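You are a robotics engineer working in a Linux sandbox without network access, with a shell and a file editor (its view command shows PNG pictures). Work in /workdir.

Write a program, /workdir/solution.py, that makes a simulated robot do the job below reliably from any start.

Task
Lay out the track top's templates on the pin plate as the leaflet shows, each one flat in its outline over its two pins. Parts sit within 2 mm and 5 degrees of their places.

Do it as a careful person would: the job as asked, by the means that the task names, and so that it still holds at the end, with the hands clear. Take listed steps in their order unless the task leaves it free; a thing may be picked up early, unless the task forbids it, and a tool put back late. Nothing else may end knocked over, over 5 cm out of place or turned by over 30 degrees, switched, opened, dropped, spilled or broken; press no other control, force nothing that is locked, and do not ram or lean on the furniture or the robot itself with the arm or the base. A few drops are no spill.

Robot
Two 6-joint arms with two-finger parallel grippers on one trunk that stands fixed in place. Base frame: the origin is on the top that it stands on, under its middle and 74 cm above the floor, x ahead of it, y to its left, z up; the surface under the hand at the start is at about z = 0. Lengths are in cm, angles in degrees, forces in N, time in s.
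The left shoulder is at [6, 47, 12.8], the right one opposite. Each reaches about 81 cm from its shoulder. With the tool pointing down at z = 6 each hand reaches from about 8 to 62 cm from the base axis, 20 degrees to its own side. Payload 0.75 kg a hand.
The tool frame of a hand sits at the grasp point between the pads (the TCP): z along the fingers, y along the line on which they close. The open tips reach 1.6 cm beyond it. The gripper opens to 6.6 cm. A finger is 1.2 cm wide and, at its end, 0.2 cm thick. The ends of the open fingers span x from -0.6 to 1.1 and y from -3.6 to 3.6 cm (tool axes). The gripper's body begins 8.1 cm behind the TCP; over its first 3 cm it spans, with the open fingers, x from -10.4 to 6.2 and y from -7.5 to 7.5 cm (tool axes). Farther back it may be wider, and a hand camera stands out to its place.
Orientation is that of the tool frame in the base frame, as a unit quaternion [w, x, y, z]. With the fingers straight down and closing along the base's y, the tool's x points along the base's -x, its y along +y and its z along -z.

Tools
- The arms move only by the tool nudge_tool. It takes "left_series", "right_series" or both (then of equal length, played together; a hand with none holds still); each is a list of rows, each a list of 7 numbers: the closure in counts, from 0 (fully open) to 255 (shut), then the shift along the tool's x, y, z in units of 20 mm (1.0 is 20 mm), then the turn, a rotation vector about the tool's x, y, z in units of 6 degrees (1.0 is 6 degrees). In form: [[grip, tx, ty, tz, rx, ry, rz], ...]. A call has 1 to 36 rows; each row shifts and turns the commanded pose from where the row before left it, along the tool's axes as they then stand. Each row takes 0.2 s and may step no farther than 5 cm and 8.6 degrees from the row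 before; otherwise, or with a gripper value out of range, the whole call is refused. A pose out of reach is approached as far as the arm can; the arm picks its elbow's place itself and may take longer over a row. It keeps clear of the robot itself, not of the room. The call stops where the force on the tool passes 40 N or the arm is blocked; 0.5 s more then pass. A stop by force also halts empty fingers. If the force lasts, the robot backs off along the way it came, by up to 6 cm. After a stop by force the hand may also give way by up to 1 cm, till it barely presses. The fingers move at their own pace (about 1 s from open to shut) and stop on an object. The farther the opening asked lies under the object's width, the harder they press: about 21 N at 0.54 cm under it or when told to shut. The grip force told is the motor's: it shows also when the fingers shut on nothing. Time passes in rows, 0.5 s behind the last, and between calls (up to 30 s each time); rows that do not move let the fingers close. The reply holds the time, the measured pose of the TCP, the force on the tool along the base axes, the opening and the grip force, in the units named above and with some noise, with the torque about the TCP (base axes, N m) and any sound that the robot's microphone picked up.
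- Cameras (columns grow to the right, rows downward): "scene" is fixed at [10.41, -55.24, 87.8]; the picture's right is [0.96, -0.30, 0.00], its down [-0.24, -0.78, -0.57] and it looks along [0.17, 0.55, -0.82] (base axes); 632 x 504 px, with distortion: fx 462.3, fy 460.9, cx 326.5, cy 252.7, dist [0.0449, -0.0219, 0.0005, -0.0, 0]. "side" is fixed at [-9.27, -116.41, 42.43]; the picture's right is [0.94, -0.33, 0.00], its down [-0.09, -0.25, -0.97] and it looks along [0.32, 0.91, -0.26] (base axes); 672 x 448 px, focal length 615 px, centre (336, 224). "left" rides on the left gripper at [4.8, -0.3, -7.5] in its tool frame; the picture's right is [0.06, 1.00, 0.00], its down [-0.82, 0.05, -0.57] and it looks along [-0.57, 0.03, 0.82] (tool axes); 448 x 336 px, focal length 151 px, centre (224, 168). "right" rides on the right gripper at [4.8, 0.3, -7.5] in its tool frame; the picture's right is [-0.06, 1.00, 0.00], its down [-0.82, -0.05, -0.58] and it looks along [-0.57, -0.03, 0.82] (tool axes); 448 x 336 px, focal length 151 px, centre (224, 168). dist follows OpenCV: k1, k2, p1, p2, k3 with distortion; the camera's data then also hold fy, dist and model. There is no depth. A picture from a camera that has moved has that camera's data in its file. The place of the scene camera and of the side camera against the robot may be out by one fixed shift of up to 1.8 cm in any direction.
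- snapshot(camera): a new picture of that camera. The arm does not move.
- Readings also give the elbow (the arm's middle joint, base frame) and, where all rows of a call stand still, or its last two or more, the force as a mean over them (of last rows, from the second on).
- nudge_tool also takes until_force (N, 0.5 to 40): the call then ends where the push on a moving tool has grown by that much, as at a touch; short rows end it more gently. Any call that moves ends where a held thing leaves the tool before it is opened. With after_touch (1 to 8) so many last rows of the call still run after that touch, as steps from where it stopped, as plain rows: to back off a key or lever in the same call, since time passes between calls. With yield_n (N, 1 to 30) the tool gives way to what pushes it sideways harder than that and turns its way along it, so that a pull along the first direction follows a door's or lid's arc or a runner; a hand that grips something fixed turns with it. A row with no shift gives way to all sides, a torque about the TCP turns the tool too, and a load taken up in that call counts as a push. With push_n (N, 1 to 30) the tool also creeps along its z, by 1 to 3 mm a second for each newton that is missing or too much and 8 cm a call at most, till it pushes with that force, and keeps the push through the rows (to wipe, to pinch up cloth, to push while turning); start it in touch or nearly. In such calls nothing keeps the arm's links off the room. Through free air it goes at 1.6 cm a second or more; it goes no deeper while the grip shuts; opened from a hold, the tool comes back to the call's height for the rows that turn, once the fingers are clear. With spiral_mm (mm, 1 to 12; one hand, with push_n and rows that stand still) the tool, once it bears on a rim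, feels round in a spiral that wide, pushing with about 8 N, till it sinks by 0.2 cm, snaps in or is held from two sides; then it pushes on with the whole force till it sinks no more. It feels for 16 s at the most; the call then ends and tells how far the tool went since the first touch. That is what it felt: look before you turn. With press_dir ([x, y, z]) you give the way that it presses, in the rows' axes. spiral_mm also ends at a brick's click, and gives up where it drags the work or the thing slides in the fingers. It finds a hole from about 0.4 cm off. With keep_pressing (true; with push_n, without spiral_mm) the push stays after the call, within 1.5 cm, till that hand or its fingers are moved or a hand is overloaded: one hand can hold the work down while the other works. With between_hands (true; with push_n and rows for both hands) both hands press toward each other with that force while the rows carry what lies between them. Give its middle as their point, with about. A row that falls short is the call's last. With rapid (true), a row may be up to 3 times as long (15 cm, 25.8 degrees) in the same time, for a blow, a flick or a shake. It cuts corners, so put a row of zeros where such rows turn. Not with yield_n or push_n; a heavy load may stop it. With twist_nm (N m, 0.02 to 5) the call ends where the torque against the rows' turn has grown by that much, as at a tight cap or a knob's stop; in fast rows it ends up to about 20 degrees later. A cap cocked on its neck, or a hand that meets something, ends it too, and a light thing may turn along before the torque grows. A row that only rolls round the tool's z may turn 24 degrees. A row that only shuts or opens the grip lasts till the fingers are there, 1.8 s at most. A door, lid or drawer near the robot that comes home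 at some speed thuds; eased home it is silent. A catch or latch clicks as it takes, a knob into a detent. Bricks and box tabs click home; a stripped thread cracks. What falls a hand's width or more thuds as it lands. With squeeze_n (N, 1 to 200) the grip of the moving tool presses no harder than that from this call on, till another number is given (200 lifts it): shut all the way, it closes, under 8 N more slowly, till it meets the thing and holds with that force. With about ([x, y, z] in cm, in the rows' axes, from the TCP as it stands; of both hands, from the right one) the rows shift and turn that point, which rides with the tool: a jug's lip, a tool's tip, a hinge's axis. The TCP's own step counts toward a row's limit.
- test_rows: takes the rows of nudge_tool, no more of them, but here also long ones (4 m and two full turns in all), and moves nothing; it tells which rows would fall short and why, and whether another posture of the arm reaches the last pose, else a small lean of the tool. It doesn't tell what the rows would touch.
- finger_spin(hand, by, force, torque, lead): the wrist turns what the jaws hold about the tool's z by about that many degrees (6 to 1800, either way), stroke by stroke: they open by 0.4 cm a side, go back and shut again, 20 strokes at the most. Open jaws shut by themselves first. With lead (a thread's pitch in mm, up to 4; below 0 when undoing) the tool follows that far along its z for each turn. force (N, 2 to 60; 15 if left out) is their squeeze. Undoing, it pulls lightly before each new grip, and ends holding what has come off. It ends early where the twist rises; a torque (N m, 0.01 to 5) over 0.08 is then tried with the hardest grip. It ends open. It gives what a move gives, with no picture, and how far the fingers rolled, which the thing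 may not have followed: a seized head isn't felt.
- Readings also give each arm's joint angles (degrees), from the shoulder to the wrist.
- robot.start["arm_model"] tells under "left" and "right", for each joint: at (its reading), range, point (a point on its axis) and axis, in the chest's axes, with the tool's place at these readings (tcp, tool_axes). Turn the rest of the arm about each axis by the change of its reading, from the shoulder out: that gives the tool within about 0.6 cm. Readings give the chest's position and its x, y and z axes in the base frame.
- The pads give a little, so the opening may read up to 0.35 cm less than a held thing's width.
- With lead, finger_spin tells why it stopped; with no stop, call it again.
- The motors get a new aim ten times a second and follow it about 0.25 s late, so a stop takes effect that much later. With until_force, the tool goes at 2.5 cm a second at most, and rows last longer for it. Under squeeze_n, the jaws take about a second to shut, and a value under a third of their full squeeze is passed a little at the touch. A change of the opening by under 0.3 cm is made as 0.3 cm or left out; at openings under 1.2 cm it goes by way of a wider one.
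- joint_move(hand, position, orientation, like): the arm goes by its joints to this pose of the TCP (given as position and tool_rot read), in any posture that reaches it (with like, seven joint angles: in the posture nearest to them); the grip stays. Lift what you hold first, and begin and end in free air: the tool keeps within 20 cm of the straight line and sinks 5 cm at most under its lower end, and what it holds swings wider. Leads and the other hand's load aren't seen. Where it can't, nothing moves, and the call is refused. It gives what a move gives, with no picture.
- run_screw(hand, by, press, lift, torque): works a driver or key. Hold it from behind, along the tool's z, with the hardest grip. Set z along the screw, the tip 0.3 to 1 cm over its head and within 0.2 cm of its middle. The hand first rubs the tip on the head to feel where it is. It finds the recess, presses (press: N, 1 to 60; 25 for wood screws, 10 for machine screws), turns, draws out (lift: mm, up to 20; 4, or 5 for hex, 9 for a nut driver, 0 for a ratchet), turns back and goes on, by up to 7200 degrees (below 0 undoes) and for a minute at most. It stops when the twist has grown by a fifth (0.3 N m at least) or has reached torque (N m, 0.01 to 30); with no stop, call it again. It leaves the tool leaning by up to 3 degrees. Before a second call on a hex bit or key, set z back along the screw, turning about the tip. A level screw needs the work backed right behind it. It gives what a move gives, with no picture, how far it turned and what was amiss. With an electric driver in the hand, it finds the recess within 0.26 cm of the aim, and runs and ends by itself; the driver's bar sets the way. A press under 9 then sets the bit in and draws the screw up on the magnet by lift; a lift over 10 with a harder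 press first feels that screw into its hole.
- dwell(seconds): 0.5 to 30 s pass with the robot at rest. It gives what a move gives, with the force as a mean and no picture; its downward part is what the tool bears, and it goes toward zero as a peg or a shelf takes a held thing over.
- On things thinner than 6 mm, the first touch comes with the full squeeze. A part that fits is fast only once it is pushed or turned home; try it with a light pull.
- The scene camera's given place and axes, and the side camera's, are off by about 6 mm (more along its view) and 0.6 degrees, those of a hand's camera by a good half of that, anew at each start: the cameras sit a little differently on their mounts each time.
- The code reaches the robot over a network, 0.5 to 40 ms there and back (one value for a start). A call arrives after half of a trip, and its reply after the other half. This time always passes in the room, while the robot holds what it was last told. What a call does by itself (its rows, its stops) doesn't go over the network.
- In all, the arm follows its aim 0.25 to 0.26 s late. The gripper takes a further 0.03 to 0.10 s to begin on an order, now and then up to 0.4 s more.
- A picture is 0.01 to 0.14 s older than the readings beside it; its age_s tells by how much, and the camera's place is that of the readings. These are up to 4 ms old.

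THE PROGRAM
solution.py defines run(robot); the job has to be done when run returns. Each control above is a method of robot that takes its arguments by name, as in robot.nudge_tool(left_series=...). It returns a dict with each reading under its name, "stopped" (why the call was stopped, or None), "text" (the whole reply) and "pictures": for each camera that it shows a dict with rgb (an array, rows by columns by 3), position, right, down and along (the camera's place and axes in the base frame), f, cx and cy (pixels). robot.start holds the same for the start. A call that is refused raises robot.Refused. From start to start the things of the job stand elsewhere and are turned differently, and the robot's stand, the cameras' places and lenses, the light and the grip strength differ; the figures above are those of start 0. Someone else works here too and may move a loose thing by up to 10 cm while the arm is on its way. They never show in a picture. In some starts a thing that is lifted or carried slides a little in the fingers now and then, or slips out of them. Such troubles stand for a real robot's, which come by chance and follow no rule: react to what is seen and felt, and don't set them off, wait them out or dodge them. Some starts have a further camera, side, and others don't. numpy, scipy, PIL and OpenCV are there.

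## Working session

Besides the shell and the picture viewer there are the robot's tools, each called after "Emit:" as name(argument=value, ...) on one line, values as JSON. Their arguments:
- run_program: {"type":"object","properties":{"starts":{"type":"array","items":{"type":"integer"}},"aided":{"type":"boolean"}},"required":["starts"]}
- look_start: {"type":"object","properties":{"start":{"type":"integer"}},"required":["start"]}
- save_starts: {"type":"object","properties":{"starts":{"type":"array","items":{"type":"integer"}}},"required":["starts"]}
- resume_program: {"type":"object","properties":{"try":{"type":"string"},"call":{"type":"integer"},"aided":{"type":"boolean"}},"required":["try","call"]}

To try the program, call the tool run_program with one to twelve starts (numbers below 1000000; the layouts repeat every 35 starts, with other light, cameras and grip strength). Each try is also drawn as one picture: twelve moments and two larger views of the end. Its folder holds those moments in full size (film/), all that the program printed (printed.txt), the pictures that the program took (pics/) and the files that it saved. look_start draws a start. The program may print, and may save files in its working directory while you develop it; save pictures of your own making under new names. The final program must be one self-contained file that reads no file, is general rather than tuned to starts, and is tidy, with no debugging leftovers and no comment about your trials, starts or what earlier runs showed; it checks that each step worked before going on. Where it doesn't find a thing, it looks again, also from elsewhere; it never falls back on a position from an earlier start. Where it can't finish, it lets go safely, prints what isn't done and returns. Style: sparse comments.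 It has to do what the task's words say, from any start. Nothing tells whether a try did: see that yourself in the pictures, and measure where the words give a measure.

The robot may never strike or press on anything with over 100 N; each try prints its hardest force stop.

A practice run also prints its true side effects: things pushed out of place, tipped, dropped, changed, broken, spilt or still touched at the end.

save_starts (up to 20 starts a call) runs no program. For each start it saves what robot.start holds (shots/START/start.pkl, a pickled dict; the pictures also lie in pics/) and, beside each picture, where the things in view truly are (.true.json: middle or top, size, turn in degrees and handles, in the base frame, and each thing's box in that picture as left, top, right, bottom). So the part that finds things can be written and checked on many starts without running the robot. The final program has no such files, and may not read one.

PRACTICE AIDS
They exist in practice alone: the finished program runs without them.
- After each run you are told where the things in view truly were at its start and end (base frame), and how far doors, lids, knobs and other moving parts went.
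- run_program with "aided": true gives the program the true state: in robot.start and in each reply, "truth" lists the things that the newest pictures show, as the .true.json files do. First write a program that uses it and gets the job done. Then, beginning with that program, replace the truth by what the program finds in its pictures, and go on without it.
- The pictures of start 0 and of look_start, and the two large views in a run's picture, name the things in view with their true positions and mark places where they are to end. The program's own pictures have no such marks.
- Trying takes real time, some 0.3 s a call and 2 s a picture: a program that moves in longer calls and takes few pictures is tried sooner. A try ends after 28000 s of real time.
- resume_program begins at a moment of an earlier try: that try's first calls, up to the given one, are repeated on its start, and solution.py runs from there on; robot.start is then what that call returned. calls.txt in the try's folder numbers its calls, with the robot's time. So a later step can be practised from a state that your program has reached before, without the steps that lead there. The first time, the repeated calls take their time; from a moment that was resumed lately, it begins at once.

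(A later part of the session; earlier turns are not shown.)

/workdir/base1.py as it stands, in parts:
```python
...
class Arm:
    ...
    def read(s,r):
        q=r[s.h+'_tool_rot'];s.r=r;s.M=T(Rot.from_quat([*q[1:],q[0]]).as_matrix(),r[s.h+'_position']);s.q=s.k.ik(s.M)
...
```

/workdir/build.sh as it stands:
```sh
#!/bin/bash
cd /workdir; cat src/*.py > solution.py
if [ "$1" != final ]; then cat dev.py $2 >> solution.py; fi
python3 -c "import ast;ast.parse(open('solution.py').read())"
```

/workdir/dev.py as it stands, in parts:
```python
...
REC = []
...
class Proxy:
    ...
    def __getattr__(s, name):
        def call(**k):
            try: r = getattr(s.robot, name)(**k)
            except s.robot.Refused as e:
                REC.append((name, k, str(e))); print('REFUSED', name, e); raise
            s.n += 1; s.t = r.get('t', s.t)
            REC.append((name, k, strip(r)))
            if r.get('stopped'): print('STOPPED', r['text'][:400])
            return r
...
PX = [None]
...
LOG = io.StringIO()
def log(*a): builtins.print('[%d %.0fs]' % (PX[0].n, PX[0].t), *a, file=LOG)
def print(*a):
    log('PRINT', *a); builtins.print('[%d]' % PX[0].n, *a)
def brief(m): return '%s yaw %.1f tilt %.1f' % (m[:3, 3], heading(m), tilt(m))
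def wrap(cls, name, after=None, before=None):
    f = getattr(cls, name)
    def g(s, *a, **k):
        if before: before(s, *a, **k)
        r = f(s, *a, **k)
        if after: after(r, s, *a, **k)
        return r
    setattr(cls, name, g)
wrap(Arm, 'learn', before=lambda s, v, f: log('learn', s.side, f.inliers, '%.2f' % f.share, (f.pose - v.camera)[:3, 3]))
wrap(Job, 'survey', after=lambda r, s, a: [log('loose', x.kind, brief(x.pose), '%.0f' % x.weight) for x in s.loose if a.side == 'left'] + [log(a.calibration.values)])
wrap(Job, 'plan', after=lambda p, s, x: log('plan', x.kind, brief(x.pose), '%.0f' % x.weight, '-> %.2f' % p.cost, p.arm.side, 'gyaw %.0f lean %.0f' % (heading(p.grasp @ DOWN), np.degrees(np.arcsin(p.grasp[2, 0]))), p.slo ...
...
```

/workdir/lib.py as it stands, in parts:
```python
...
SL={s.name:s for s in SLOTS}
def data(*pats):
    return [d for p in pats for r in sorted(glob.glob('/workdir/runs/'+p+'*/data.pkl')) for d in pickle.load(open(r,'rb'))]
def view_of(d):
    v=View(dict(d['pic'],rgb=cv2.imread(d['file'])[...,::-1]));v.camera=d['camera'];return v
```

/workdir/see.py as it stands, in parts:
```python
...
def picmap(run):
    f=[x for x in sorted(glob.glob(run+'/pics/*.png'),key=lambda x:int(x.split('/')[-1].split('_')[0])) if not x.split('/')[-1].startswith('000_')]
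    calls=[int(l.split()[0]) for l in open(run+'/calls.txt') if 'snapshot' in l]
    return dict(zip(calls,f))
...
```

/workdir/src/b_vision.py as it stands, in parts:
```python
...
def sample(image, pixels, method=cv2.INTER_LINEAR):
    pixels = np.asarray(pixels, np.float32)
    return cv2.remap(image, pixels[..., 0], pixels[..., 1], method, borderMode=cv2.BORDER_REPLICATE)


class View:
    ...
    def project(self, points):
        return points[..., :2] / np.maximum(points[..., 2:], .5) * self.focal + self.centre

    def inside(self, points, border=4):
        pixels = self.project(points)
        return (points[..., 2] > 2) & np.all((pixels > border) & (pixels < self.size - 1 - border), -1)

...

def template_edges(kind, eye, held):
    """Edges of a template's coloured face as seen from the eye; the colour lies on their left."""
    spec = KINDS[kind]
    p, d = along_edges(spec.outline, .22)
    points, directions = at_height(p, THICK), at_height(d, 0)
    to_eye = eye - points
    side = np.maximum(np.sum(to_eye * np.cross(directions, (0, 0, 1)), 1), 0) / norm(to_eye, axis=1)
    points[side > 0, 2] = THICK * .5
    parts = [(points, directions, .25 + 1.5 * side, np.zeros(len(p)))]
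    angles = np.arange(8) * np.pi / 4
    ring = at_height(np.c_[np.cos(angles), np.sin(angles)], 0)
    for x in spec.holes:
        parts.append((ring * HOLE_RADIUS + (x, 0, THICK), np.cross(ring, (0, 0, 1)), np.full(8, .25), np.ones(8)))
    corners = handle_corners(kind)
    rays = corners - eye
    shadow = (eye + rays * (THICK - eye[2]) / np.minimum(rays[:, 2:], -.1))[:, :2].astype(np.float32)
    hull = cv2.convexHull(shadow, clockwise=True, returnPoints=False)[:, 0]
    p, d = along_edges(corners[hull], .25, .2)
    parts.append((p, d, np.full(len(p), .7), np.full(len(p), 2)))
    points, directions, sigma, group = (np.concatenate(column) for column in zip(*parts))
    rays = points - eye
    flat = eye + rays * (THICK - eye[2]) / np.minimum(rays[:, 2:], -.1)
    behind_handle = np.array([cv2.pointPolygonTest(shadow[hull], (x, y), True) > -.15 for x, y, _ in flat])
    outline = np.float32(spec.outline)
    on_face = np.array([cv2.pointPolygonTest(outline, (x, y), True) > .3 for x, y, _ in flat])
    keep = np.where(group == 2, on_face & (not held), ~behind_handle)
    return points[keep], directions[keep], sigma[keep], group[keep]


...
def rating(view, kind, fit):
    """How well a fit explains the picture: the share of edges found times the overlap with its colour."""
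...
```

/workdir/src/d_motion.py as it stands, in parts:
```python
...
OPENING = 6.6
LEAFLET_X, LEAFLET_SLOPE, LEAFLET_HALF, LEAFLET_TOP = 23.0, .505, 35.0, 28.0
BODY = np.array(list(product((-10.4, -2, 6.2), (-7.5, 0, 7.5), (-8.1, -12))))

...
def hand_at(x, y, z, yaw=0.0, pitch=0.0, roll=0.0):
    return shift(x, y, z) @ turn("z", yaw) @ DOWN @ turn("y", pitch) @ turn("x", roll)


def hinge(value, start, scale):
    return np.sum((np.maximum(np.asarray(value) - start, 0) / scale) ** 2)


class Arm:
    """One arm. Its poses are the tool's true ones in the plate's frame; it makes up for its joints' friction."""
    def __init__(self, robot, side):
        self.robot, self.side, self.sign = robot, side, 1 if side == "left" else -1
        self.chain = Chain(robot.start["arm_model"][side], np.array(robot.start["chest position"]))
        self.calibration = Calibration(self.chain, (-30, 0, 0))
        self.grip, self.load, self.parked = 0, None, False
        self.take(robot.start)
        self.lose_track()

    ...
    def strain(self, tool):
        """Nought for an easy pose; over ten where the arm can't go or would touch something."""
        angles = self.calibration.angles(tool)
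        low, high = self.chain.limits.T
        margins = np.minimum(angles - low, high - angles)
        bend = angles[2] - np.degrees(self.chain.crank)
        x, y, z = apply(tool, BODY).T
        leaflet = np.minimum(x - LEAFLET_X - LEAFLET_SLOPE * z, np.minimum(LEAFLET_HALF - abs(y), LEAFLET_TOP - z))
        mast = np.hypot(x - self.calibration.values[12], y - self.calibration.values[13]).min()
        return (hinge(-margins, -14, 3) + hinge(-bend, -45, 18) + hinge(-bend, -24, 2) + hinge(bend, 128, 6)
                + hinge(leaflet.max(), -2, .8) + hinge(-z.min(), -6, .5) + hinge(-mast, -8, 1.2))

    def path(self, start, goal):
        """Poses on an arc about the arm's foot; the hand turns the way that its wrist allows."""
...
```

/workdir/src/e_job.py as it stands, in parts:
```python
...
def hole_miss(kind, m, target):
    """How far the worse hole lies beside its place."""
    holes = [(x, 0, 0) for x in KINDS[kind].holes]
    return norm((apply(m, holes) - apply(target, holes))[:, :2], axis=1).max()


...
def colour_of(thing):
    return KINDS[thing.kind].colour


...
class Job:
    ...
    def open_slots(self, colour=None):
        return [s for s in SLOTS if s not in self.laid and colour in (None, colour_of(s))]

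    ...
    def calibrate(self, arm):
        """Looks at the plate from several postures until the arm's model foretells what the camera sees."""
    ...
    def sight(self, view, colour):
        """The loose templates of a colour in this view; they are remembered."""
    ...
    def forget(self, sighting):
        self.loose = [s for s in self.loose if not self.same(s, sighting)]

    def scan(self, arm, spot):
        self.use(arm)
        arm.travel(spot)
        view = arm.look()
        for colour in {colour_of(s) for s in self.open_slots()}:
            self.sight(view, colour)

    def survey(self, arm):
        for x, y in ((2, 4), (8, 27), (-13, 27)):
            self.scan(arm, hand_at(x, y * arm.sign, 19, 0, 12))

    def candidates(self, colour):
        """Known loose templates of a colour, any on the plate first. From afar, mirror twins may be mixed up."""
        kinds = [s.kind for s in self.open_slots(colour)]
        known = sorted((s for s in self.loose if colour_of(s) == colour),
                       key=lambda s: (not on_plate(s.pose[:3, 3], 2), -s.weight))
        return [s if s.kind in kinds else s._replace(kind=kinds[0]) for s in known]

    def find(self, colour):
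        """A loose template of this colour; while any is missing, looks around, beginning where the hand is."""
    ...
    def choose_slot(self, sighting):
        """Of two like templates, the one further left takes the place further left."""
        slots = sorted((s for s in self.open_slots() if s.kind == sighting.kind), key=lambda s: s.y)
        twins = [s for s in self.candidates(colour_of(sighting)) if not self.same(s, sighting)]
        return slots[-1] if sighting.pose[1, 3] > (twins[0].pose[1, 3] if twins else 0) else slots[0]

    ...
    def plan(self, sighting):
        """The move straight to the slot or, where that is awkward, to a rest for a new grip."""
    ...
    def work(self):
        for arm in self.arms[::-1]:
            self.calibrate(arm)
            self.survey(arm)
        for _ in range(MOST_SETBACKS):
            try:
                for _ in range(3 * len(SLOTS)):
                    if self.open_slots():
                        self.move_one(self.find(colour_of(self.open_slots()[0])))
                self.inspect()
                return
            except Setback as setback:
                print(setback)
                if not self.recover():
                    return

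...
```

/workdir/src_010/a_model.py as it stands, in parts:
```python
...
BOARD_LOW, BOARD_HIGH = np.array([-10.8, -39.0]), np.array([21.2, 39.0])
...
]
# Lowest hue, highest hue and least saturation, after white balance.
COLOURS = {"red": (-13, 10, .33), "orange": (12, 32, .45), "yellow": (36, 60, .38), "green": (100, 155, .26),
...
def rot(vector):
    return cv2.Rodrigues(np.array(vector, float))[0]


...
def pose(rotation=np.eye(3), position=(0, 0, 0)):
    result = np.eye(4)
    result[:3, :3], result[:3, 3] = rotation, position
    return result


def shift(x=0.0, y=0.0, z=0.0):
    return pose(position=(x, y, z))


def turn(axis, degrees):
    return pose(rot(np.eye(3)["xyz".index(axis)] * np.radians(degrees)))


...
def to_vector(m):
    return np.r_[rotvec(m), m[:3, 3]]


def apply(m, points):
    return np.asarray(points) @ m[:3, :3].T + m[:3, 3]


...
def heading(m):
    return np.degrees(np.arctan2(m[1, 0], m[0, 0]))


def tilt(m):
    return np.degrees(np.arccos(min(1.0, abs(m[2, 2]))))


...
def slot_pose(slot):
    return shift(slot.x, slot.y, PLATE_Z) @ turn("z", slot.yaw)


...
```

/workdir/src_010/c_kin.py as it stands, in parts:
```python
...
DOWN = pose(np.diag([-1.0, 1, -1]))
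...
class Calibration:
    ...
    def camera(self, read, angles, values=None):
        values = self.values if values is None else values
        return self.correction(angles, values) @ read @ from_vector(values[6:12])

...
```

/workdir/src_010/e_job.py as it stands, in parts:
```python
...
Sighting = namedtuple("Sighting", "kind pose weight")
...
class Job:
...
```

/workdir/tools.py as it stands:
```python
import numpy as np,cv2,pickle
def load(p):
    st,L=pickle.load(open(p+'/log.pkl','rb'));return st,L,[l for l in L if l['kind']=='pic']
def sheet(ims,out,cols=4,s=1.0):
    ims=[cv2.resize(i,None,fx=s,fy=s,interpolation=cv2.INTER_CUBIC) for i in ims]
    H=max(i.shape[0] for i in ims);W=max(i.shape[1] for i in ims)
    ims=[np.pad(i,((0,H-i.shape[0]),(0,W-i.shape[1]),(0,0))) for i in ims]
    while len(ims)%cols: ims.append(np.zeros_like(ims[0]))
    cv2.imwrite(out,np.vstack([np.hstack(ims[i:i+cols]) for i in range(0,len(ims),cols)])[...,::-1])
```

```bash
cd /workdir; cat > t10.py <<'E'
from lib import *
import json,sys
class R: pass
def things(n):
    T={}
    for f in glob.glob(f'shots/{n}/pics/*.true.json'):
        for t in json.load(open(f))['things']: T[(t['name'],tuple(t['centre']))]=t
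    return list(T.values())
def poses(n):
    T=things(n);P=[t for t in T if 'plate' in t['name']][0]['centre'];out=[]
    for t in T:
        if 'template' not in t['name']: continue
        k=t['name'][:-9];x,y,z=np.array(t['centre'])-(P[0],P[1],0)
        d={(1,0):BOARD_HIGH[0]-x,(-1,0):x-BOARD_LOW[0],(0,1):BOARD_HIGH[1]-y,(0,-1):y-BOARD_LOW[1]}
        o=np.array(min(d,key=lambda q:abs(d[q])))
        m=shift(x,y,z)@pose(rot(np.radians(t['tilt'])*np.array([-o[1],o[0],0])))@turn('z',t['yaw']+(-90 if k=='collar' else 90))@shift(z=-1)
        out.append(Sighting(k,m,100))
    return P,out
if __name__=='__main__':
  tot=0
  for n in range(35):
    r=R();r.start=pickle.load(open(f'shots/{n}/start.pkl','rb'));j=Job(r);P,j.loose=poses(n)
    for a in j.arms: a.calibration.values[12:14]=-np.array(P[:2])
    s='';t0=time.time()
    while j.open_slots():
        c=j.candidates(colour_of(j.open_slots()[0]))
        if not c: s+=' MISSING';break
        p=j.plan(c[0]);sl=j.choose_slot(c[0])
        if p.slot is None: tot+=1
        if p.cost>2.6: s+=' | %s %.1f %s%s(%.0f,%.0f) t%.0f g%.0f/%.0f'%(c[0].kind,p.cost,p.arm.side[0],'' if p.slot else '*',*c[0].pose[:2,3],tilt(c[0].pose),heading(p.grasp@DOWN),np.degrees(np.arcsin(p.grasp[2,0])))
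        j.forget(c[0]);j.laid.append(sl)
    print(n,'%.0fs'%(time.time()-t0),s)
  print('relays',tot)
E
python3 t10.py
```

```text
0 2s  | sleeve 2.6 r*(-6,-62) t0 g180/20
1 3s  | right front 3.7 l(-7,14) t11 g180/20 | sleeve 3.4 l(21,-10) t0 g180/20 | left hood 2.6 r*(20,-39) t0 g0/10 | right hood 6.7 l*(22,13) t17 g90/30 | pocket 7.7 l(24,3) t0 g180/20
2 3s  | right front 3.7 l*(-4,13) t11 g-90/20 | sleeve 3.1 l*(23,-1) t0 g-90/20 | hem band 12.6 l*(24,-16) t0 g-90/30
3 2s  | left hood 14.9 r*(28,-38) t0 g-90/-30 | right hood 41.6 l*(26,17) t15 g90/30 | hem band 34.0 r*(30,-23) t0 g-90/30
4 3s  | sleeve 52.6 l*(28,-21) t0 g-90/30 | left hood 5.4 r*(20,-47) t0 g0/0 | pocket 65.2 l*(29,14) t0 g-90/30 | hem band 10.0 r*(29,-37) t0 g0/30
5 3s  | sleeve 3.0 l*(22,-7) t0 g90/10 | pocket 114.9 l*(29,13) t18 g-90/30
6 3s  | left hood 3.1 r*(17,-46) t0 g0/0 | right hood 2.6 l*(19,15) t0 g180/10 | pocket 252.6 l*(31,12) t19 g0/30 | hem band 11.6 r*(28,-30) t0 g90/30
7 4s  | sleeve 8.8 l*(27,-6) t0 g90/20 | left hood 6.5 l*(25,-24) t0 g-90/20 | right hood 26.9 l*(26,13) t0 g0/30 | pocket 3.0 l*(18,15) t17 g-90/20 | hem band 3.1 r*(25,-34) t0 g90/20
8 3s  | right front 3.2 l*(3,15) t8 g-90/20 | sleeve 61.6 l*(27,-5) t0 g90/-30 | sleeve 3.2 r*(-2,-61) t9 g0/20 | left hood 4.2 r*(18,-45) t0 g0/0 | pocket 50.3 l*(29,11) t0 g0/30 | hem band 6.3 r*(26,-34) t0 g-90/20
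9 3s  | right front 3.4 l(-5,10) t9 g180/20 | left hood 2.7 r*(15,-48) t0 g0/0 | pocket 3.3 l*(22,4) t0 g90/20
10 3s  | left hood 15.2 r*(28,-36) t0 g180/-30 | pocket 9.5 l*(26,14) t0 g90/30 | hem band 35.2 l*(27,-11) t0 g90/30
11 2s  | left hood 4.0 r*(13,-47) t0 g0/0 | hem band 3.1 l*(24,-10) t0 g-90/20
12 3s  | sleeve 27.2 l*(28,-2) t0 g180/30 | left hood 7.3 r*(24,-44) t0 g180/0 | right hood 16.7 l*(26,13) t0 g0/30 | pocket 248.6 l*(35,9) t0 g90/30 | hem band 42.0 r*(34,-34) t0 g0/30
13 2s  | collar 2.9 r*(26,-54) t27 g-90/-10
14 2s  | sleeve 2.6 r*(-2,-62) t0 g90/10 | left hood 2.6 r*(14,-48) t0 g0/0 | pocket 3.2 l*(24,10) t0 g90/20
15 2s  | right front 4.4 l*(-4,13) t12 g-90/20 | left front 3.4 r*(1,-64) t12 g180/20 | left hood 3.3 r*(23,-39) t0 g0/20 | pocket 26.0 l*(25,16) t19 g-90/30 | hem band 3.0 r*(20,-25) t0 g180/10
16 2s  | pocket 39.3 l*(26,-0) t20 g-90/30 | hem band 3.1 l*(22,-20) t0 g90/20
17 2s  | left hood 3.4 r*(22,-37) t0 g-90/10 | hem band 3.1 l*(23,-17) t0 g90/20
18 2s  | left front 4.0 r*(-13,-36) t0 g90/20 | sleeve 32.2 l*(26,-1) t0 g90/30 | left hood 4.8 r*(27,-39) t0 g0/20 | pocket 66.5 l*(30,10) t0 g90/30 | hem band 4.7 l*(25,-23) t0 g90/20
19 2s  | pocket 11.6 l*(24,4) t0 g0/30
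20 2s  | left front 5.3 r*(-12,-59) t13 g90/-30 | hem band 3.7 l*(20,-21) t0 g-90/20
21 3s  | sleeve 3.2 r*(2,-55) t17 g0/10 | left hood 6.4 r*(21,-46) t0 g0/0 | right hood 49.7 l*(24,16) t11 g0/30 | pocket 44.2 l*(31,11) t0 g-90/30 | hem band 11.0 r*(28,-31) t0 g-90/30
22 4s  | back 3.3 l*(0,0) t0 g90/20 | sleeve 5.8 l*(26,-17) t0 g90/20 | sleeve 3.3 r*(-2,-72) t11 g90/20 | left hood 5.7 r*(19,-58) t0 g180/0 | right hood 126.2 l*(31,-8) t18 g-90/30 | pocket 21.1 l*(29,-1) t0 g180/30 | pocket 3.0 r*(18,-74) t0 g0/0 | hem band 8.4 l*(26,-28) t0 g90/20
23 2s  | right front 4.6 l*(3,16) t10 g90/20 | left hood 5.5 r*(15,-45) t0 g0/0 | pocket 72.2 l*(27,17) t19 g180/30 | hem band 3.0 l*(23,-23) t0 g90/20
24 4s  | left front 6.6 r*(12,-51) t0 g0/0 | sleeve 14.9 l*(29,-8) t0 g180/30 | left hood 19.5 r*(31,-40) t0 g-90/20 | right hood 18.2 l*(25,2) t0 g90/20 | pocket 180.8 l*(33,0) t0 g0/30 | pocket 3.1 r*(30,-58) t0 g0/0 | hem band 106.3 l*(31,-22) t0 g-90/30
25 3s  | sleeve 2.8 r*(4,-65) t13 g180/20 | left hood 3.1 r*(14,-45) t0 g0/0 | pocket 21.2 l*(22,15) t15 g90/30 | hem band 10.3 l*(25,-20) t0 g-90/30
26 3s  | right front 4.3 l*(2,12) t0 g90/20 | left front 3.1 r*(6,-45) t0 g0/0 | sleeve 2.9 r*(6,-58) t0 g90/10 | left hood 9.6 r*(20,-46) t0 g180/0 | right hood 27.5 l*(26,11) t0 g0/30 | pocket 242.3 l*(34,15) t18 g0/30 | hem band 12.3 l*(26,-13) t0 g90/30
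27 4s  | back 3.2 l*(0,0) t8 g180/10 | sleeve 16.8 l*(28,-12) t0 g-90/30 | left hood 9.0 r*(29,-43) t0 g180/0 | right hood 246.5 l*(34,11) t11 g-90/30 | pocket 3.2 l*(21,2) t0 g180/10 | hem band 12.3 r*(26,-28) t0 g-90/30
28 3s  | right front 3.6 l*(3,13) t9 g-90/20 | left hood 6.1 r*(20,-44) t0 g0/0 | right hood 54.6 l*(28,6) t0 g90/30 | pocket 87.0 l*(27,18) t18 g90/30 | hem band 29.1 r*(31,-34) t0 g0/30
29 2s  | sleeve 3.4 l(26,-11) t0 g0/20 | left hood 3.2 r*(20,-43) t0 g0/0 | pocket 207.0 l*(32,15) t19 g-90/30 | hem band 58.9 r*(27,-22) t0 g0/30
30 2s  | pocket 50.1 l*(23,11) t23 g0/30 | hem band 2.8 r*(20,-27) t0 g90/10
31 2s  | left hood 6.6 r*(26,-36) t0 g0/20 | hem band 13.6 l*(25,-14) t0 g90/30
32 2s  | left hood 4.7 r*(24,-42) t0 g0/0 | pocket 74.3 l*(29,7) t0 g180/30 | hem band 2.8 r*(22,-31) t0 g-90/10
33 2s  | pocket 60.1 l*(23,7) t25 g90/30 | hem band 2.8 l*(22,-14) t0 g-90/10
34 3s  | sleeve 3.2 r*(-3,-62) t0 g90/20 | left hood 3.6 r*(25,-37) t0 g180/20 | right hood 3.4 l(25,7) t0 g0/20 | pocket 10.4 l*(25,15) t0 g180/30 | hem band 16.9 r*(27,-25) t0 g90/30
relays 249
```

```bash
cd /workdir; sed -i "s/if 'plate' in t\['name'\]/if 'pin plate' in t['name']/" t10.py; python3 t10.py; python3 -c "
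from t10 import *
print([t for t in things(0) if 'template' not in t['name']])"
```

```text
0 1s 
1 1s  | right front 3.7 l(-11,40) t11 g180/20 | pocket 3.2 r(22,-34) t16 g0/20
2 1s  | right front 3.7 l*(-11,36) t11 g-90/20
3 1s 
4 1s  | sleeve 2.8 l*(17,4) t0 g90/-10
5 1s 
6 2s  | hem band 3.1 r*(19,-6) t0 g90/20 | collar 2.7 r*(22,-30) t0 g90/10
7 1s  | right front 3.1 l*(-10,38) t0 g90/20
8 1s  | right front 3.1 l*(-7,40) t8 g-90/20
9 1s  | right front 3.4 l(-12,36) t9 g180/20
10 1s  | left hood 2.6 r*(18,-12) t0 g-90/10
11 1s 
12 1s 
13 1s  | collar 10.5 r*(22,-31) t27 g90/30
14 1s 
15 1s  | left front 3.0 r*(-7,-40) t12 g180/10 | right front 4.3 l*(-11,36) t12 g-90/20
16 1s  | pocket 6.8 l*(22,25) t20 g-90/30
17 1s 
18 1s  | left front 3.8 r*(-23,-12) t0 g90/20
19 1s 
20 1s  | left front 5.3 r*(-13,-35) t13 g90/-30 | left hood 2.6 r*(18,-13) t0 g90/10 | hem band 3.6 l(20,3) t0 g0/-20
21 1s 
22 1s  | back 3.0 l*(-9,37) t0 g90/20 | sleeve 3.1 r*(-11,-35) t11 g90/20 | right hood 6.2 l*(22,30) t18 g-90/20
23 1s  | right front 3.6 l*(-5,39) t10 g90/20
24 1s  | collar 3.0 r*(23,-29) t0 g-90/20
25 1s 
26 1s  | right front 4.3 l*(-11,35) t0 g90/20
27 1s  | right hood 4.7 l*(22,41) t11 g-90/20
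28 1s  | right front 3.7 l*(-11,35) t9 g-90/20
29 1s  | pocket 16.1 l*(22,37) t19 g90/-30
30 1s  | pocket 6.5 l*(21,33) t23 g0/30 | hem band 2.9 r*(18,-4) t0 g90/10
31 1s 
32 1s  | collar 11.7 r*(22,-31) t17 g0/30
33 1s  | pocket 28.4 l*(21,29) t25 g90/30 | hem band 2.7 l*(20,8) t0 g-90/10
34 1s  | sleeve 3.0 r*(-11,-38) t0 g90/20 | hem band 4.2 r*(19,-1) t0 g90/20
relays 95
[{'name': 'pin plate', 'centre': [31.0, 0.5, 1.9], 'size': [30.4, 20.0, 2.0], 'yaw': -90.0, 'tilt': 0, 'foot_top_z': [0.9, 2.9], 'box': [8, 28, 203, 149]}, {'name': 'lay plan board', 'centre': [36.2, 0.5, 0.5], 'size': [78.0, 32.0, 0.9], 'yaw': -90.0, 'tilt': 0, 'foot_top_z': [0.0, 0.9], 'box': [0, 22, 334, 185]}, {'name': 'lay plan leaflet', 'centre': [63.9, 0.7, 13.3], 'size': [42.0, 19.3, 26.5], 'yaw': -91.0, 'tilt': 0, 'foot_top_z': [0.0, 26.5], 'box': [55, 185, 225, 330]}]
```

```bash
cd /workdir; cat > t11.py <<'E'
from t10 import *
import lib
LB=[-35,35];EXTRA=[0]
def parts(self,tool):
    angles = self.calibration.angles(tool)
    low, high = self.chain.limits.T
    margins = np.minimum(angles - low, high - angles)
    bend = angles[2] - np.degrees(self.chain.crank)
    x, y, z = apply(tool, BODY).T
    leaflet = np.minimum(x - LEAFLET_X - LEAFLET_SLOPE * z, np.minimum(np.minimum(LB[1]-y,y-LB[0]), LEAFLET_TOP - z))
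    mast = np.hypot(x - self.calibration.values[12], y - self.calibration.values[13]).min()
    return np.array([hinge(-margins, -14, 3), hinge(-bend, -45, 18) + hinge(-bend, -24, 2), hinge(bend, 128, 6), hinge(leaflet.max(), -2, .8), hinge(-z.min(), -6, .5), hinge(-mast, -8, 1.2)])
Arm.strain=lambda s,t:parts(s,t).sum()
g0=lib.grasps
def g1(kind,seating):
    for g,c in g0(kind,seating):
        for r in ((0,) if seating else EXTRA): yield g@shift(z=1)@turn('x',r)@shift(z=-1),c+(r/9)**2
lib.grasps=g1
for n,k in((13,'collar'),(16,'pocket'),(22,'right hood'),(29,'pocket'),(30,'pocket'),(32,'collar'),(33,'pocket'),(20,'left front')):
    r=R();r.start=pickle.load(open(f'shots/{n}/start.pkl','rb'));j=Job(r);P,L=poses(n)
    for a in j.arms: a.calibration.values[12:14]=-np.array(P[:2])
    lf=[t for t in things(n) if 'leaflet' in t['name']][0];ly=lf['centre'][1]-P[1]
    x=max([s for s in L if s.kind==k],key=lambda s:abs(s.pose[0,3]));print(n,k,x.pose[:3,3],'leaflet y %.1f x %.1f yaw'%(ly,lf['centre'][0]-P[0]),lf['yaw'])
    for lb,ex in(([-35,35],[0]),([ly-22,ly+22],[0]),([-35,35],[0,-8,8,-16,16]),([ly-22,ly+22],[0,-8,8,-16,16])):
        LB[:]=lb;EXTRA[:]=ex;p=j.plan(x);print('   %.1f'%p.cost,parts(p.arm,x.pose@p.grasp),parts(p.arm,p.target@p.grasp).sum().round(1),'tilt %.0f'%tilt(x.pose@p.grasp),'g%.0f/%.0f/%.0f'%(heading(p.grasp@DOWN),np.degrees(np.arcsin(p.grasp[2,0])),np.degrees(np.arcsin(p.grasp[2,1]))))
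E
python3 t11.py
```

```text
13 collar [ 21.95 -30.8    0.51] leaflet y 0.0 x 32.7 yaw -90.0
   10.5 [0.   0.   0.   4.29 0.   0.  ] 2.7 tilt 3 g90/30/0
   3.5 [0.   0.09 0.   0.77 0.   0.  ] 0.0 tilt 17 g-90/-10/0
   10.5 [0.   0.   0.   4.29 0.   0.  ] 2.7 tilt 3 g90/30/0
   2.9 [0.   0.02 0.   0.   0.   0.  ] 0.0 tilt 21 g180/10/8
16 pocket [21.96 25.    0.66] leaflet y 0.0 x 32.7 yaw -90.0
   6.8 [0.   0.   0.   0.55 0.   0.  ] 2.7 tilt 10 g-90/30/0
   5.4 [0.03 0.   0.   2.58 0.   0.  ] 0.0 tilt 2 g-90/20/0
   6.8 [0.   0.   0.   0.55 0.   0.  ] 2.7 tilt 10 g-90/30/0
   5.4 [0.03 0.   0.   2.58 0.   0.  ] 0.0 tilt 2 g-90/20/0
22 right hood [21.79 29.9   0.75] leaflet y 0.0 x 32.7 yaw -90.0
   6.2 [0.   0.   0.   3.38 0.   0.  ] 0.0 tilt 2 g-90/20/0
   0.3 [0. 0. 0. 0. 0. 0.] 0.0 tilt 20 g180/10/0
   6.2 [0.   0.   0.   3.38 0.   0.  ] 0.0 tilt 2 g-90/20/0
   0.3 [0. 0. 0. 0. 0. 0.] 0.0 tilt 20 g180/10/0
29 pocket [22.17 37.1   0.55] leaflet y 0.0 x 32.7 yaw -90.0
   16.1 [ 0.    0.    0.   11.51  0.    0.  ] 0.0 tilt 11 g90/-30/0
   0.2 [0. 0. 0. 0. 0. 0.] 0.0 tilt 19 g0/0/0
   13.1 [0.   0.   0.   7.67 0.   0.  ] 0.0 tilt 15 g90/-30/-7
   0.2 [0. 0. 0. 0. 0. 0.] 0.0 tilt 19 g0/0/0
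30 pocket [21.31 32.9   0.88] leaflet y 0.0 x 32.7 yaw -90.0
   6.5 [0.82 0.   0.   0.   0.   0.  ] 2.7 tilt 13 g0/30/0
   1.7 [0.   0.   0.   0.68 0.   0.  ] 0.0 tilt 9 g180/-20/0
   6.5 [0.82 0.   0.   0.   0.   0.  ] 2.7 tilt 13 g0/30/0
   1.7 [0.   0.   0.   0.68 0.   0.  ] 0.0 tilt 9 g180/-20/0
32 collar [ 21.81 -31.4    0.74] leaflet y 0.0 x 32.7 yaw -90.0
   11.7 [0.   0.   0.   4.73 1.12 0.  ] 2.7 tilt 24 g0/30/0
   0.2 [0. 0. 0. 0. 0. 0.] 0.0 tilt 14 g0/10/0
   11.7 [0.   0.   0.   4.73 1.12 0.  ] 2.7 tilt 24 g0/30/0
   0.2 [0. 0. 0. 0. 0. 0.] 0.0 tilt 14 g0/10/0
33 pocket [21.28 28.6   0.89] leaflet y 0.0 x 32.7 yaw -90.0
   28.4 [ 0.    0.    0.   22.16  0.    0.  ] 2.7 tilt 12 g90/30/0
   0.5 [0.   0.06 0.   0.   0.   0.  ] 0.0 tilt 23 g0/10/0
   28.0 [ 0.    0.    0.   10.71  0.    0.  ] 13.0 tilt 7 g90/30/7
   0.5 [0.   0.06 0.   0.   0.   0.  ] 0.0 tilt 23 g0/10/0
20 left front [-12.78 -34.9    0.43] leaflet y 0.2 x 33.9 yaw -90.0
   5.3 [0.   0.   0.52 0.   0.   0.  ] 0.0 tilt 17 g90/-30/0
   5.3 [0.   0.   0.52 0.   0.   0.  ] 0.0 tilt 17 g90/-30/0
   4.9 [0.16 0.   0.95 0.   0.   0.  ] 0.0 tilt 22 g180/-20/-8
   4.9 [0.16 0.   0.95 0.   0.   0.  ] 0.0 tilt 22 g180/-20/-8
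```

```bash
cd /workdir; cat > t12.py <<'E'
from t10 import *
print([(n,round([t for t in things(n) if 'leaflet' in t['name']][0]['centre'][1]-poses(n)[0][1],1),round([t for t in things(n) if 'leaflet' in t['name']][0]['centre'][0]-poses(n)[0][0],1),[t for t in things(n) if 'leaflet' in t['name']][0]['yaw']) for n in range(35)])
ims=[]
for r in ('010_start4','010_start5','010_start6','010_start11','010_start18','010_start33'):
    D=[d for d in data(r) if d['tag']=='sight' and d['run'].endswith(r)]
    calls=sorted({d['call'] for d in D})
    for c in (calls[0],calls[3]):
        v=view_of([d for d in D if d['call']==c][0])
        y,z=np.meshgrid(np.arange(40,-40,-.1),np.arange(27,-3,-.1))
        g=np.stack([23+.505*z,y,z],-1)
        s=apply(inv(v.camera),g);im=sample(v.rgb,v.project(s))*v.inside(s)[...,None]
        ims.append(np.clip(im*170,0,255).astype(np.uint8))
sheet(ims,'v/a.png',2,1)
E
python3 t12.py
```

```text
[(0, 0.2, 32.9, -91.0), (1, 3.2, 33.6, -89.0), (2, 0.0, 32.7, -90.0), (3, -1.1, 33.6, -88.0), (4, 0.0, 32.7, -90.0), (5, 0.0, 32.7, -90.0), (6, 0.0, 32.7, -90.0), (7, 0.0, 32.7, -90.0), (8, 0.0, 32.7, -90.0), (9, 2.9, 32.9, -89.0), (10, 0.0, 32.7, -90.0), (11, 0.0, 32.7, -90.0), (12, 1.8, 33.2, -89.0), (13, 0.0, 32.7, -90.0), (14, 2.1, 33.4, -90.0), (15, 12.1, 33.5, -91.0), (16, 0.0, 32.7, -90.0), (17, 1.4, 33.2, -88.0), (18, 0.3, 33.4, -91.0), (19, 2.1, 33.9, -91.0), (20, 0.2, 33.9, -90.0), (21, -3.7, 33.2, -89.0), (22, 0.0, 32.7, -90.0), (23, -4.7, 33.8, -90.0), (24, 0.8, 33.3, -90.0), (25, 0.4, 33.2, -89.0), (26, -2.2, 33.0, -91.0), (27, 0.0, 32.7, -90.0), (28, -12.0, 33.7, -91.0), (29, 0.0, 32.7, -90.0), (30, 0.0, 32.7, -90.0), (31, 2.4, 33.4, -91.0), (32, 0.0, 32.7, -90.0), (33, 0.0, 32.7, -90.0), (34, 2.5, 33.7, -91.0)]
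```

View /workdir/v/a.png

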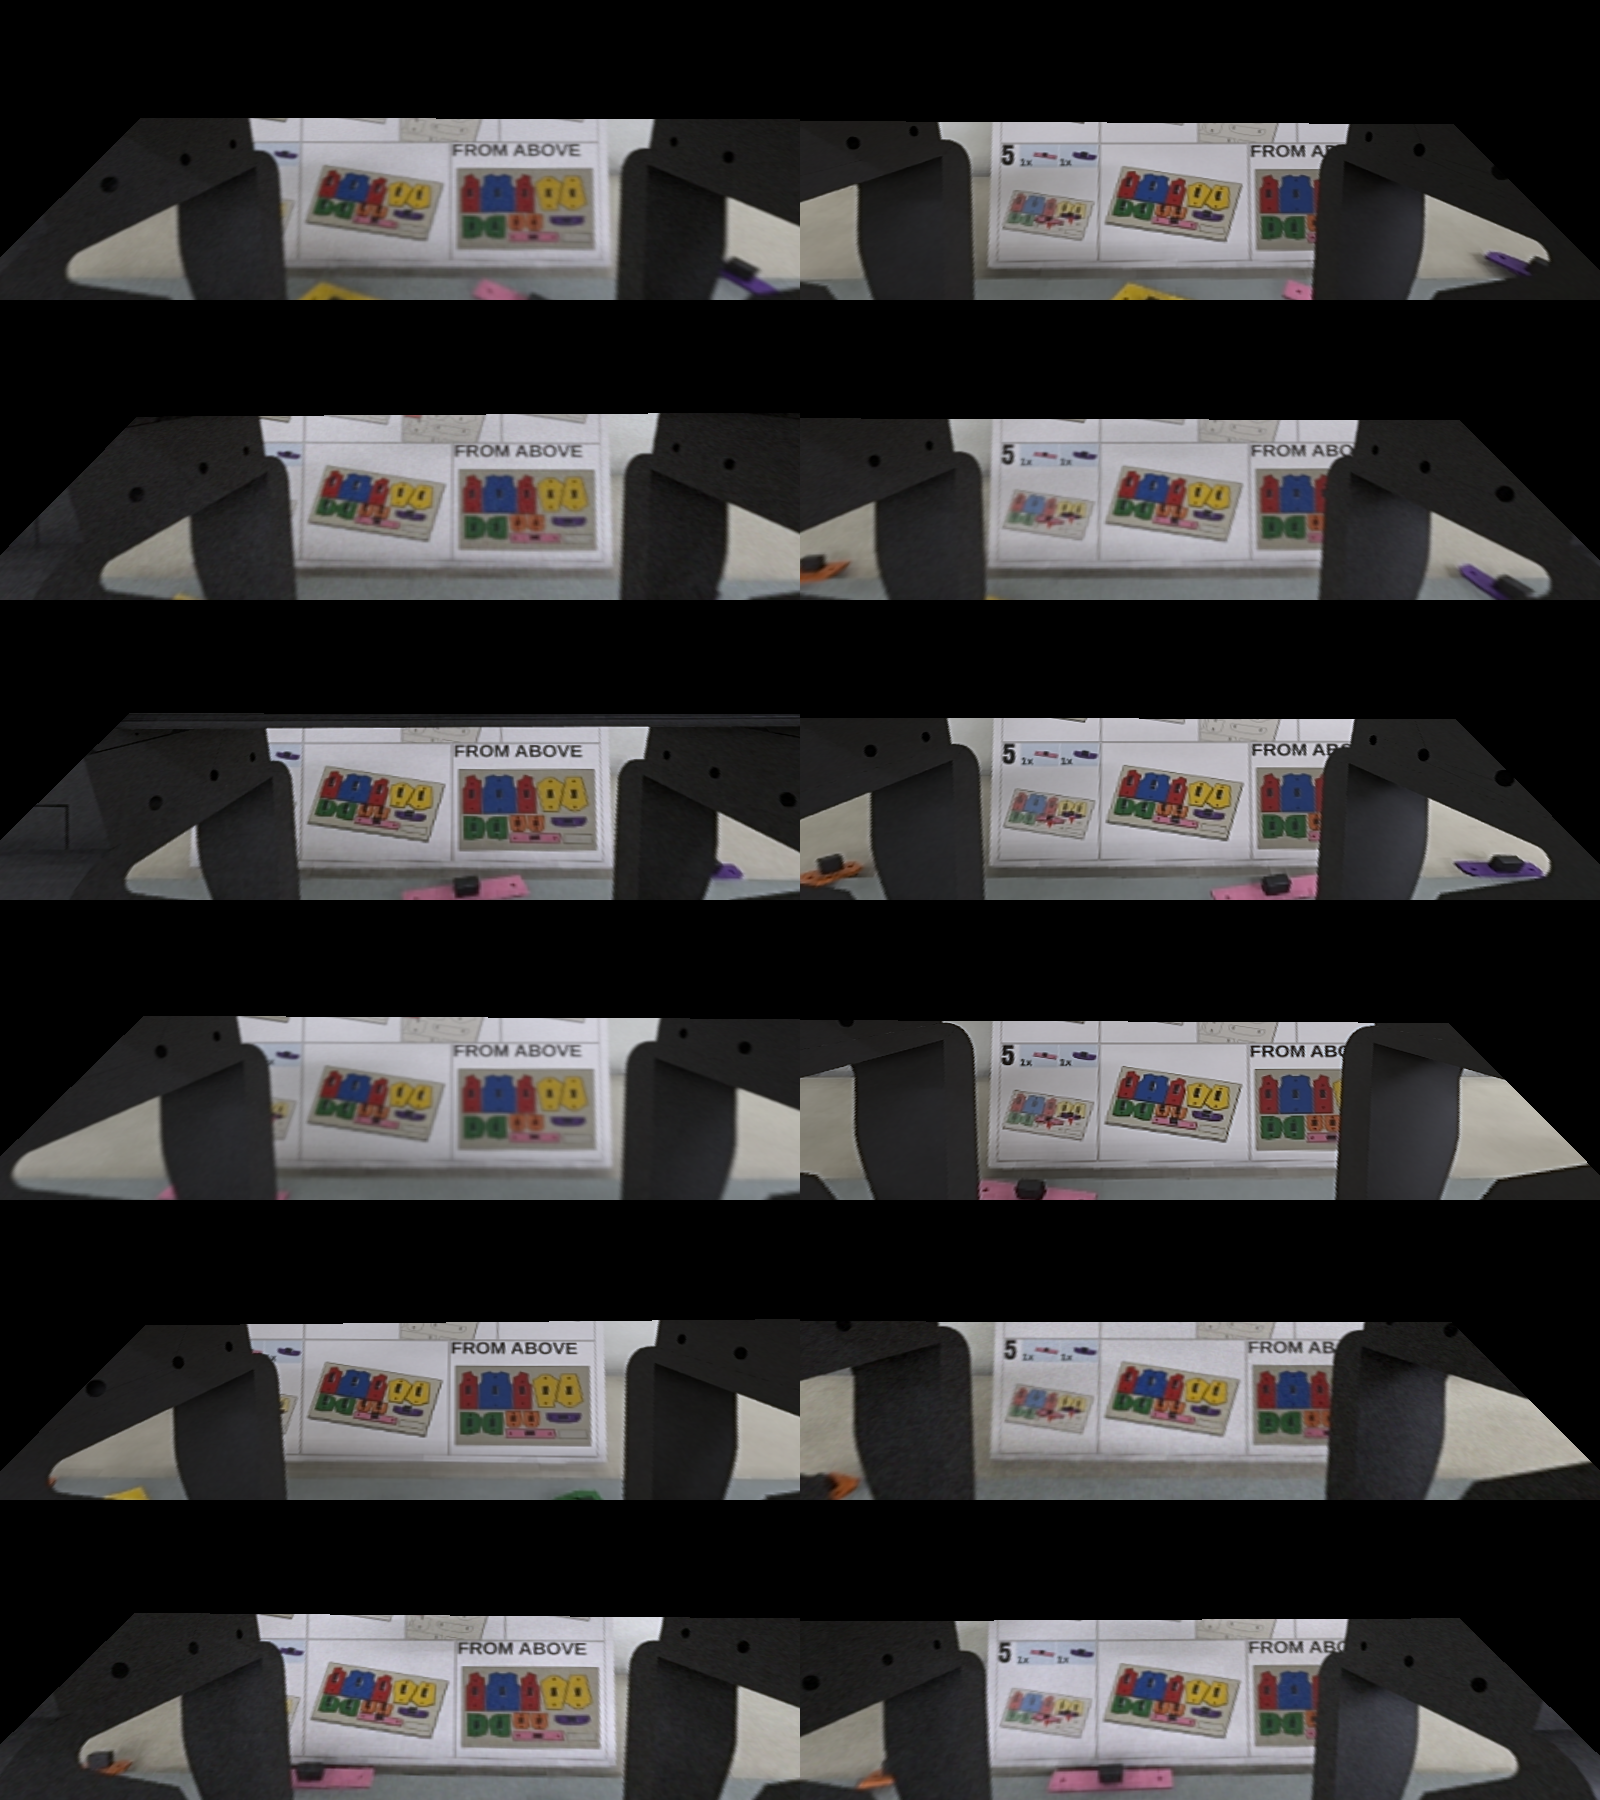

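```bash
cd /workdir; python3 - <<'E'
p='src/a_model.py';s=open(p).read()
s=s.replace('''# Lowest hue''','''# The leaflet leans back behind the board; its drawings are given as colour, y from its middle and height.
LEAFLET_X, LEAFLET_SLOPE, LEAFLET_HALF, LEAFLET_TOP = 23.0, .505, 22.0, 28.0
LEAFLET_PLACES = np.arange(-14, 14.1, .5)
DRAWINGS = [("blue", 4.6, 8.5), ("yellow", -1.2, 7.5), ("green", 6.5, 6.2),
            ("blue", -9.8, 8.3), ("yellow", -16, 8.4), ("green", -7.8, 5)]
# Lowest hue''')
open(p,'w').write(s)
p='src/b_vision.py';s=open(p).read()
s=s.replace('''def template_edges(''','''def leaflet_evidence(view):
    """For each drawing and each place of the leaflet: how much of the drawing's colour shows there."""
    window = np.array(list(product(np.linspace(-1, 1, 5), np.linspace(-1.2, 1.8, 7))))
    evidence = []
    for colour, y, z in DRAWINGS:
        y, z = np.broadcast_arrays(LEAFLET_PLACES[:, None] + y + window[:, 0], z + window[:, 1])
        seen = apply(inv(view.camera), np.stack([LEAFLET_X + LEAFLET_SLOPE * z, y, z], -1))
        hits = sample(view.masks[colour], view.project(seen), cv2.INTER_NEAREST) * view.inside(seen)
        evidence.append(np.minimum(2 * hits.mean(1), 1))
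    return np.array(evidence)


def template_edges(''')
open(p,'w').write(s)
p='src/d_motion.py';s=open(p).read()
s=s.replace("LEAFLET_X, LEAFLET_SLOPE, LEAFLET_HALF, LEAFLET_TOP = 23.0, .505, 35.0, 28.0\n","")
s=s.replace('''        self.grip, self.load, self.parked = 0, None, False
''','''        self.grip, self.load, self.parked = 0, None, False
        self.leaflet = LEAFLET_PLACES
''')
s=s.replace('''        leaflet = np.minimum(x - LEAFLET_X - LEAFLET_SLOPE * z, np.minimum(LEAFLET_HALF - abs(y), LEAFLET_TOP - z))
''','''        beside = np.maximum(y - self.leaflet[-1], self.leaflet[0] - y) - LEAFLET_HALF
        leaflet = np.minimum(x - LEAFLET_X - LEAFLET_SLOPE * z, np.minimum(-beside, LEAFLET_TOP - z))
''')
open(p,'w').write(s)
p='src/e_job.py';s=open(p).read()
s=s.replace('''            self.sight(view, colour)

    def survey(self, arm):
        for x, y in ((2, 4), (8, 27), (-13, 27)):
            self.scan(arm, hand_at(x, y * arm.sign, 19, 0, 12))
''','''            self.sight(view, colour)
        return view

    def survey(self):
        """Calibrates both arms, and finds the templates and how far the leaflet reaches to either side."""
        views = []
        for arm in self.arms[::-1]:
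            self.calibrate(arm)
            views += [self.scan(arm, hand_at(x, y * arm.sign, 19, 0, 12)) for x, y in ((2, 5), (8, 27), (-13, 27))]
        scores = np.max([leaflet_evidence(view) for view in views], 0).sum(0)
        if scores.max() > 3.5:
            for arm in self.arms:
                arm.leaflet = LEAFLET_PLACES[scores > scores.max() - .6]
''')
s=s.replace('''        for arm in self.arms[::-1]:
            self.calibrate(arm)
            self.survey(arm)
        for _ in range(MOST''','''        self.survey()
        for _ in range(MOST''')
open(p,'w').write(s)
E
cat > t12.py <<'E'
from t10 import *
for r in sorted(glob.glob('runs/010*')):
    D=[d for d in pickle.load(open(r+'/data.pkl','rb')) if d['tag']=='sight']
    calls=sorted({d['call'] for d in D})[:6]
    sc=np.max([leaflet_evidence(view_of([d for d in D if d['call']==c][0])) for c in calls],0).sum(0)
    print(r,sc.max().round(2),LEAFLET_PLACES[sc>sc.max()-.6],sc[abs(LEAFLET_PLACES)>4].max().round(2))
E
python3 t12.py
```

```text
runs/010_start11 5.43 [-1.  -0.5  0.   0.5  1. ] 2.6
runs/010_start13 5.43 [-1.  -0.5  0.   0.5  1. ] 2.54
runs/010_start18 5.6 [-1.  -0.5  0.   0.5  1.   1.5] 2.91
runs/010_start32 5.37 [-1.  -0.5  0.   0.5  1. ] 2.6
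runs/010_start33 5.54 [-1.5 -1.  -0.5  0.   0.5  1. ] 2.8
runs/010_start4 5.54 [-1.  -0.5  0.   0.5  1. ] 2.77
runs/010_start5 5.31 [-1.  -0.5  0.   0.5  1. ] 2.49
runs/010_start6 5.6 [-1.  -0.5  0.   0.5  1. ] 2.71
```

```bash
cd /workdir; sed -i 's/= 23.0, .505, 22.0, 28.0/= 23.0, .505, 21.0, 28.0/' src/a_model.py
python3 - <<'E'
s=open('dev.py').read()
a=s.index("wrap(Job, 'survey'")
s=s[:a]+'''wrap(Job, 'survey', after=lambda r, s: [log('loose', x.kind, brief(x.pose), '%.0f' % x.weight) for x in s.loose] + [log('leaflet', s.arm.leaflet[[0, -1]])])
JOB = [None]
wrap(Job, '__init__', after=lambda r, s, *a: JOB.__setitem__(0, s))
DATA = []
def note(tag, view, **k):
    i = max(i for i, r in enumerate(REC) if r[0] == 'snapshot'); r = REC[i][2]
    DATA.append(dict(tag=tag, pic=next(iter(r['pictures'].values())), truth=r.get('truth'), call=i, shot=sum(x[0] == 'snapshot' for x in REC), camera=view.camera.copy(), laid=[s.name for s in JOB[0].laid], **k))
wrap(Job, 'plan', after=lambda p, s, x: log('plan', x.kind, brief(x.pose), '%.0f' % x.weight, '-> %.2f' % p.cost, p.arm.side, 'gyaw %.0f lean %.0f' % (heading(p.grasp @ DOWN), np.degrees(np.arcsin(p.grasp[2, 0]))), p.slot.name if p.slot else 'REST ' + brief(p.target)))
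wrap(Job, 'pick', after=lambda r, s, x, g: log('picked width %.2f' % s.arm.width, to_vector(g @ s.arm.load.pose)[3:]))
wrap(Job, 'sight', after=lambda r, s, v, c: note('sight', v, colour=c, found=[tuple(x) for x in r]))
TG = [None]
wrap(Job, 'seat', before=lambda s, t: TG.__setitem__(0, t), after=lambda r, s, t: (TG.__setitem__(0, None), log('seated', to_vector(inv(t) @ s.arm.tool @ s.arm.load.pose)[3:], 'F', REC[-1][2].get(s.arm.side + '_force'))))
LAST = {}
_fh = fit_held
def fit_held(view, kind, start, *a):
    LAST['held'] = _fh(view, kind, start, *a); note('held', view, kind=kind, start=start, args=a); return LAST['held']
def _meas(r, s, *a, **k):
    arm = s.arm; kind, held = LAST['load']; e = to_vector(inv(held) @ arm.load.pose); score, f = LAST['held']
    slid = 'slid %.2f %.1f fit %d %.2f %.2f' % (norm(e[3:]), np.degrees(norm(e[:3])), f.inliers, f.share, score) + (' %s %s' % (e[3:], np.degrees(e[:3]).round(1)) if norm(e[3:]) > .25 else '')
    if TG[0] is not None:
        d = to_vector(inv(TG[0]) @ r); g = (inv(TG[0]) @ arm.goal @ held)[2, 3]
        log('  aim %.1f' % g, 'at', d[3:], np.degrees(d[:3]).round(1), 'miss %.2f' % hole_miss(kind, r, TG[0]), slid)
    else: log('  meas', slid)
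wrap(Job, 'measure', after=_meas, before=lambda s, *a, **k: LAST.__setitem__('load', s.arm.load))
wrap(Job, 'recover', before=lambda s: (TG.__setitem__(0, None), log('RECOVER', s.arm.side, s.arm.width, brief(s.arm.tool))))
_ft = fit_template
FITS = []
def fit_template(view, kind, *a, **k):
    f = _ft(view, kind, *a, **k); FITS[:] = FITS[-1:] + [(view, kind, f)]; return f
def _laid(r, s, v, slot):
    f = FITS[0][2]; d = to_vector(inv(slot_pose(slot)) @ v.camera @ f.pose); note('laid', v, slot=slot.name)
    log('is_laid', slot.name, r, d[3:], np.degrees(d[:3]).round(1), '%d %.2f' % f[2:], 'r %.2f %.2f' % tuple(rating(*x) for x in FITS))
wrap(Job, 'is_laid', after=_laid)
_run = run
def run(robot):
    PX[0] = Proxy(robot)
    try: _run(PX[0])
    finally:
        pickle.dump(REC, open('rec.pkl', 'wb')); pickle.dump(DATA, open('notes.pkl', 'wb')); open('log.txt', 'w').write(LOG.getvalue())
'''
s=s.replace("if r.get('stopped'): print('STOPPED', r['text'][:400])","if r.get('stopped'): log('STOPPED', r['stopped'])")
open('dev.py','w').write(s)
s=open('lib.py').read()
a=s.index('def data(');b=s.index('def view_of')
s=s[:a]+'''def data(*pats):
    import os
    from see import picmap
    out=[]
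    for p in pats:
        for r in sorted(glob.glob('/workdir/runs/'+p+'*')):
            if os.path.exists(r+'/data.pkl'): out+=pickle.load(open(r+'/data.pkl','rb'))
            elif os.path.exists(r+'/notes.pkl'):
                f=list(picmap(r).values());out+=[dict(d,run=r,file=f[d['shot']-1]) for d in pickle.load(open(r+'/notes.pkl','rb'))]
    return out
'''+s[b:]
open('lib.py','w').write(s)
E
cat > rep.py <<'E'
import sys,glob,re,os
for r in sorted(glob.glob('runs/'+sys.argv[1]+'*')):
    L=open(r+'/log.txt').read().split('\n');print('==',r[5:],'loose',sum('loose' in l for l in L),[l.split('leaflet')[1] for l in L if '] leaflet' in l],'relays',sum('picked' in l for l in L)-sum('seated' in l for l in L),'aims',sum(' aim ' in l for l in L))
    prev=None;ins=False
    for l in L:
        m=re.search(r'slid (\S+) (\S+) fit \d+ \S+ (\S+)',l)
        if m and (float(m[1])>.35 or float(m[2])>3 or float(m[3])<.5): print('   ',re.sub(r'at \[.*miss','miss',l)[:150])
        m=re.search(r'plan ([a-z ]+)\[([^\]]+)\].*-> (\S+)',l)
        if m:
            p=[float(x) for x in m[2].split()]
            if prev and prev[0]==m[1] and 1.5<((p[0]-prev[1][0])**2+(p[1]-prev[1][1])**2)**.5<12: print('    MOVED',l[:80],prev[1])
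            if float(m[3])>6: print('    HARD',l[:130])
            prev=(m[1],p)
        if 'picked' in l: prev=None;n=0
        if 'aim 3.7' in l or 'aim 2.2' in l and 0: pass
        if ' aim 2.2' in l:
            n+=1
            if n>1: print('    RETRY',l[:100])
        if 'PRINT' in l or 'REFUSED' in l or 'DROP' in l: print('   ',l[:170])
        if 'is_laid' in l and 'False' in l and '-v' in sys.argv: print('   ',l[:130])
E
./build.sh
```

```text
(no output)
```

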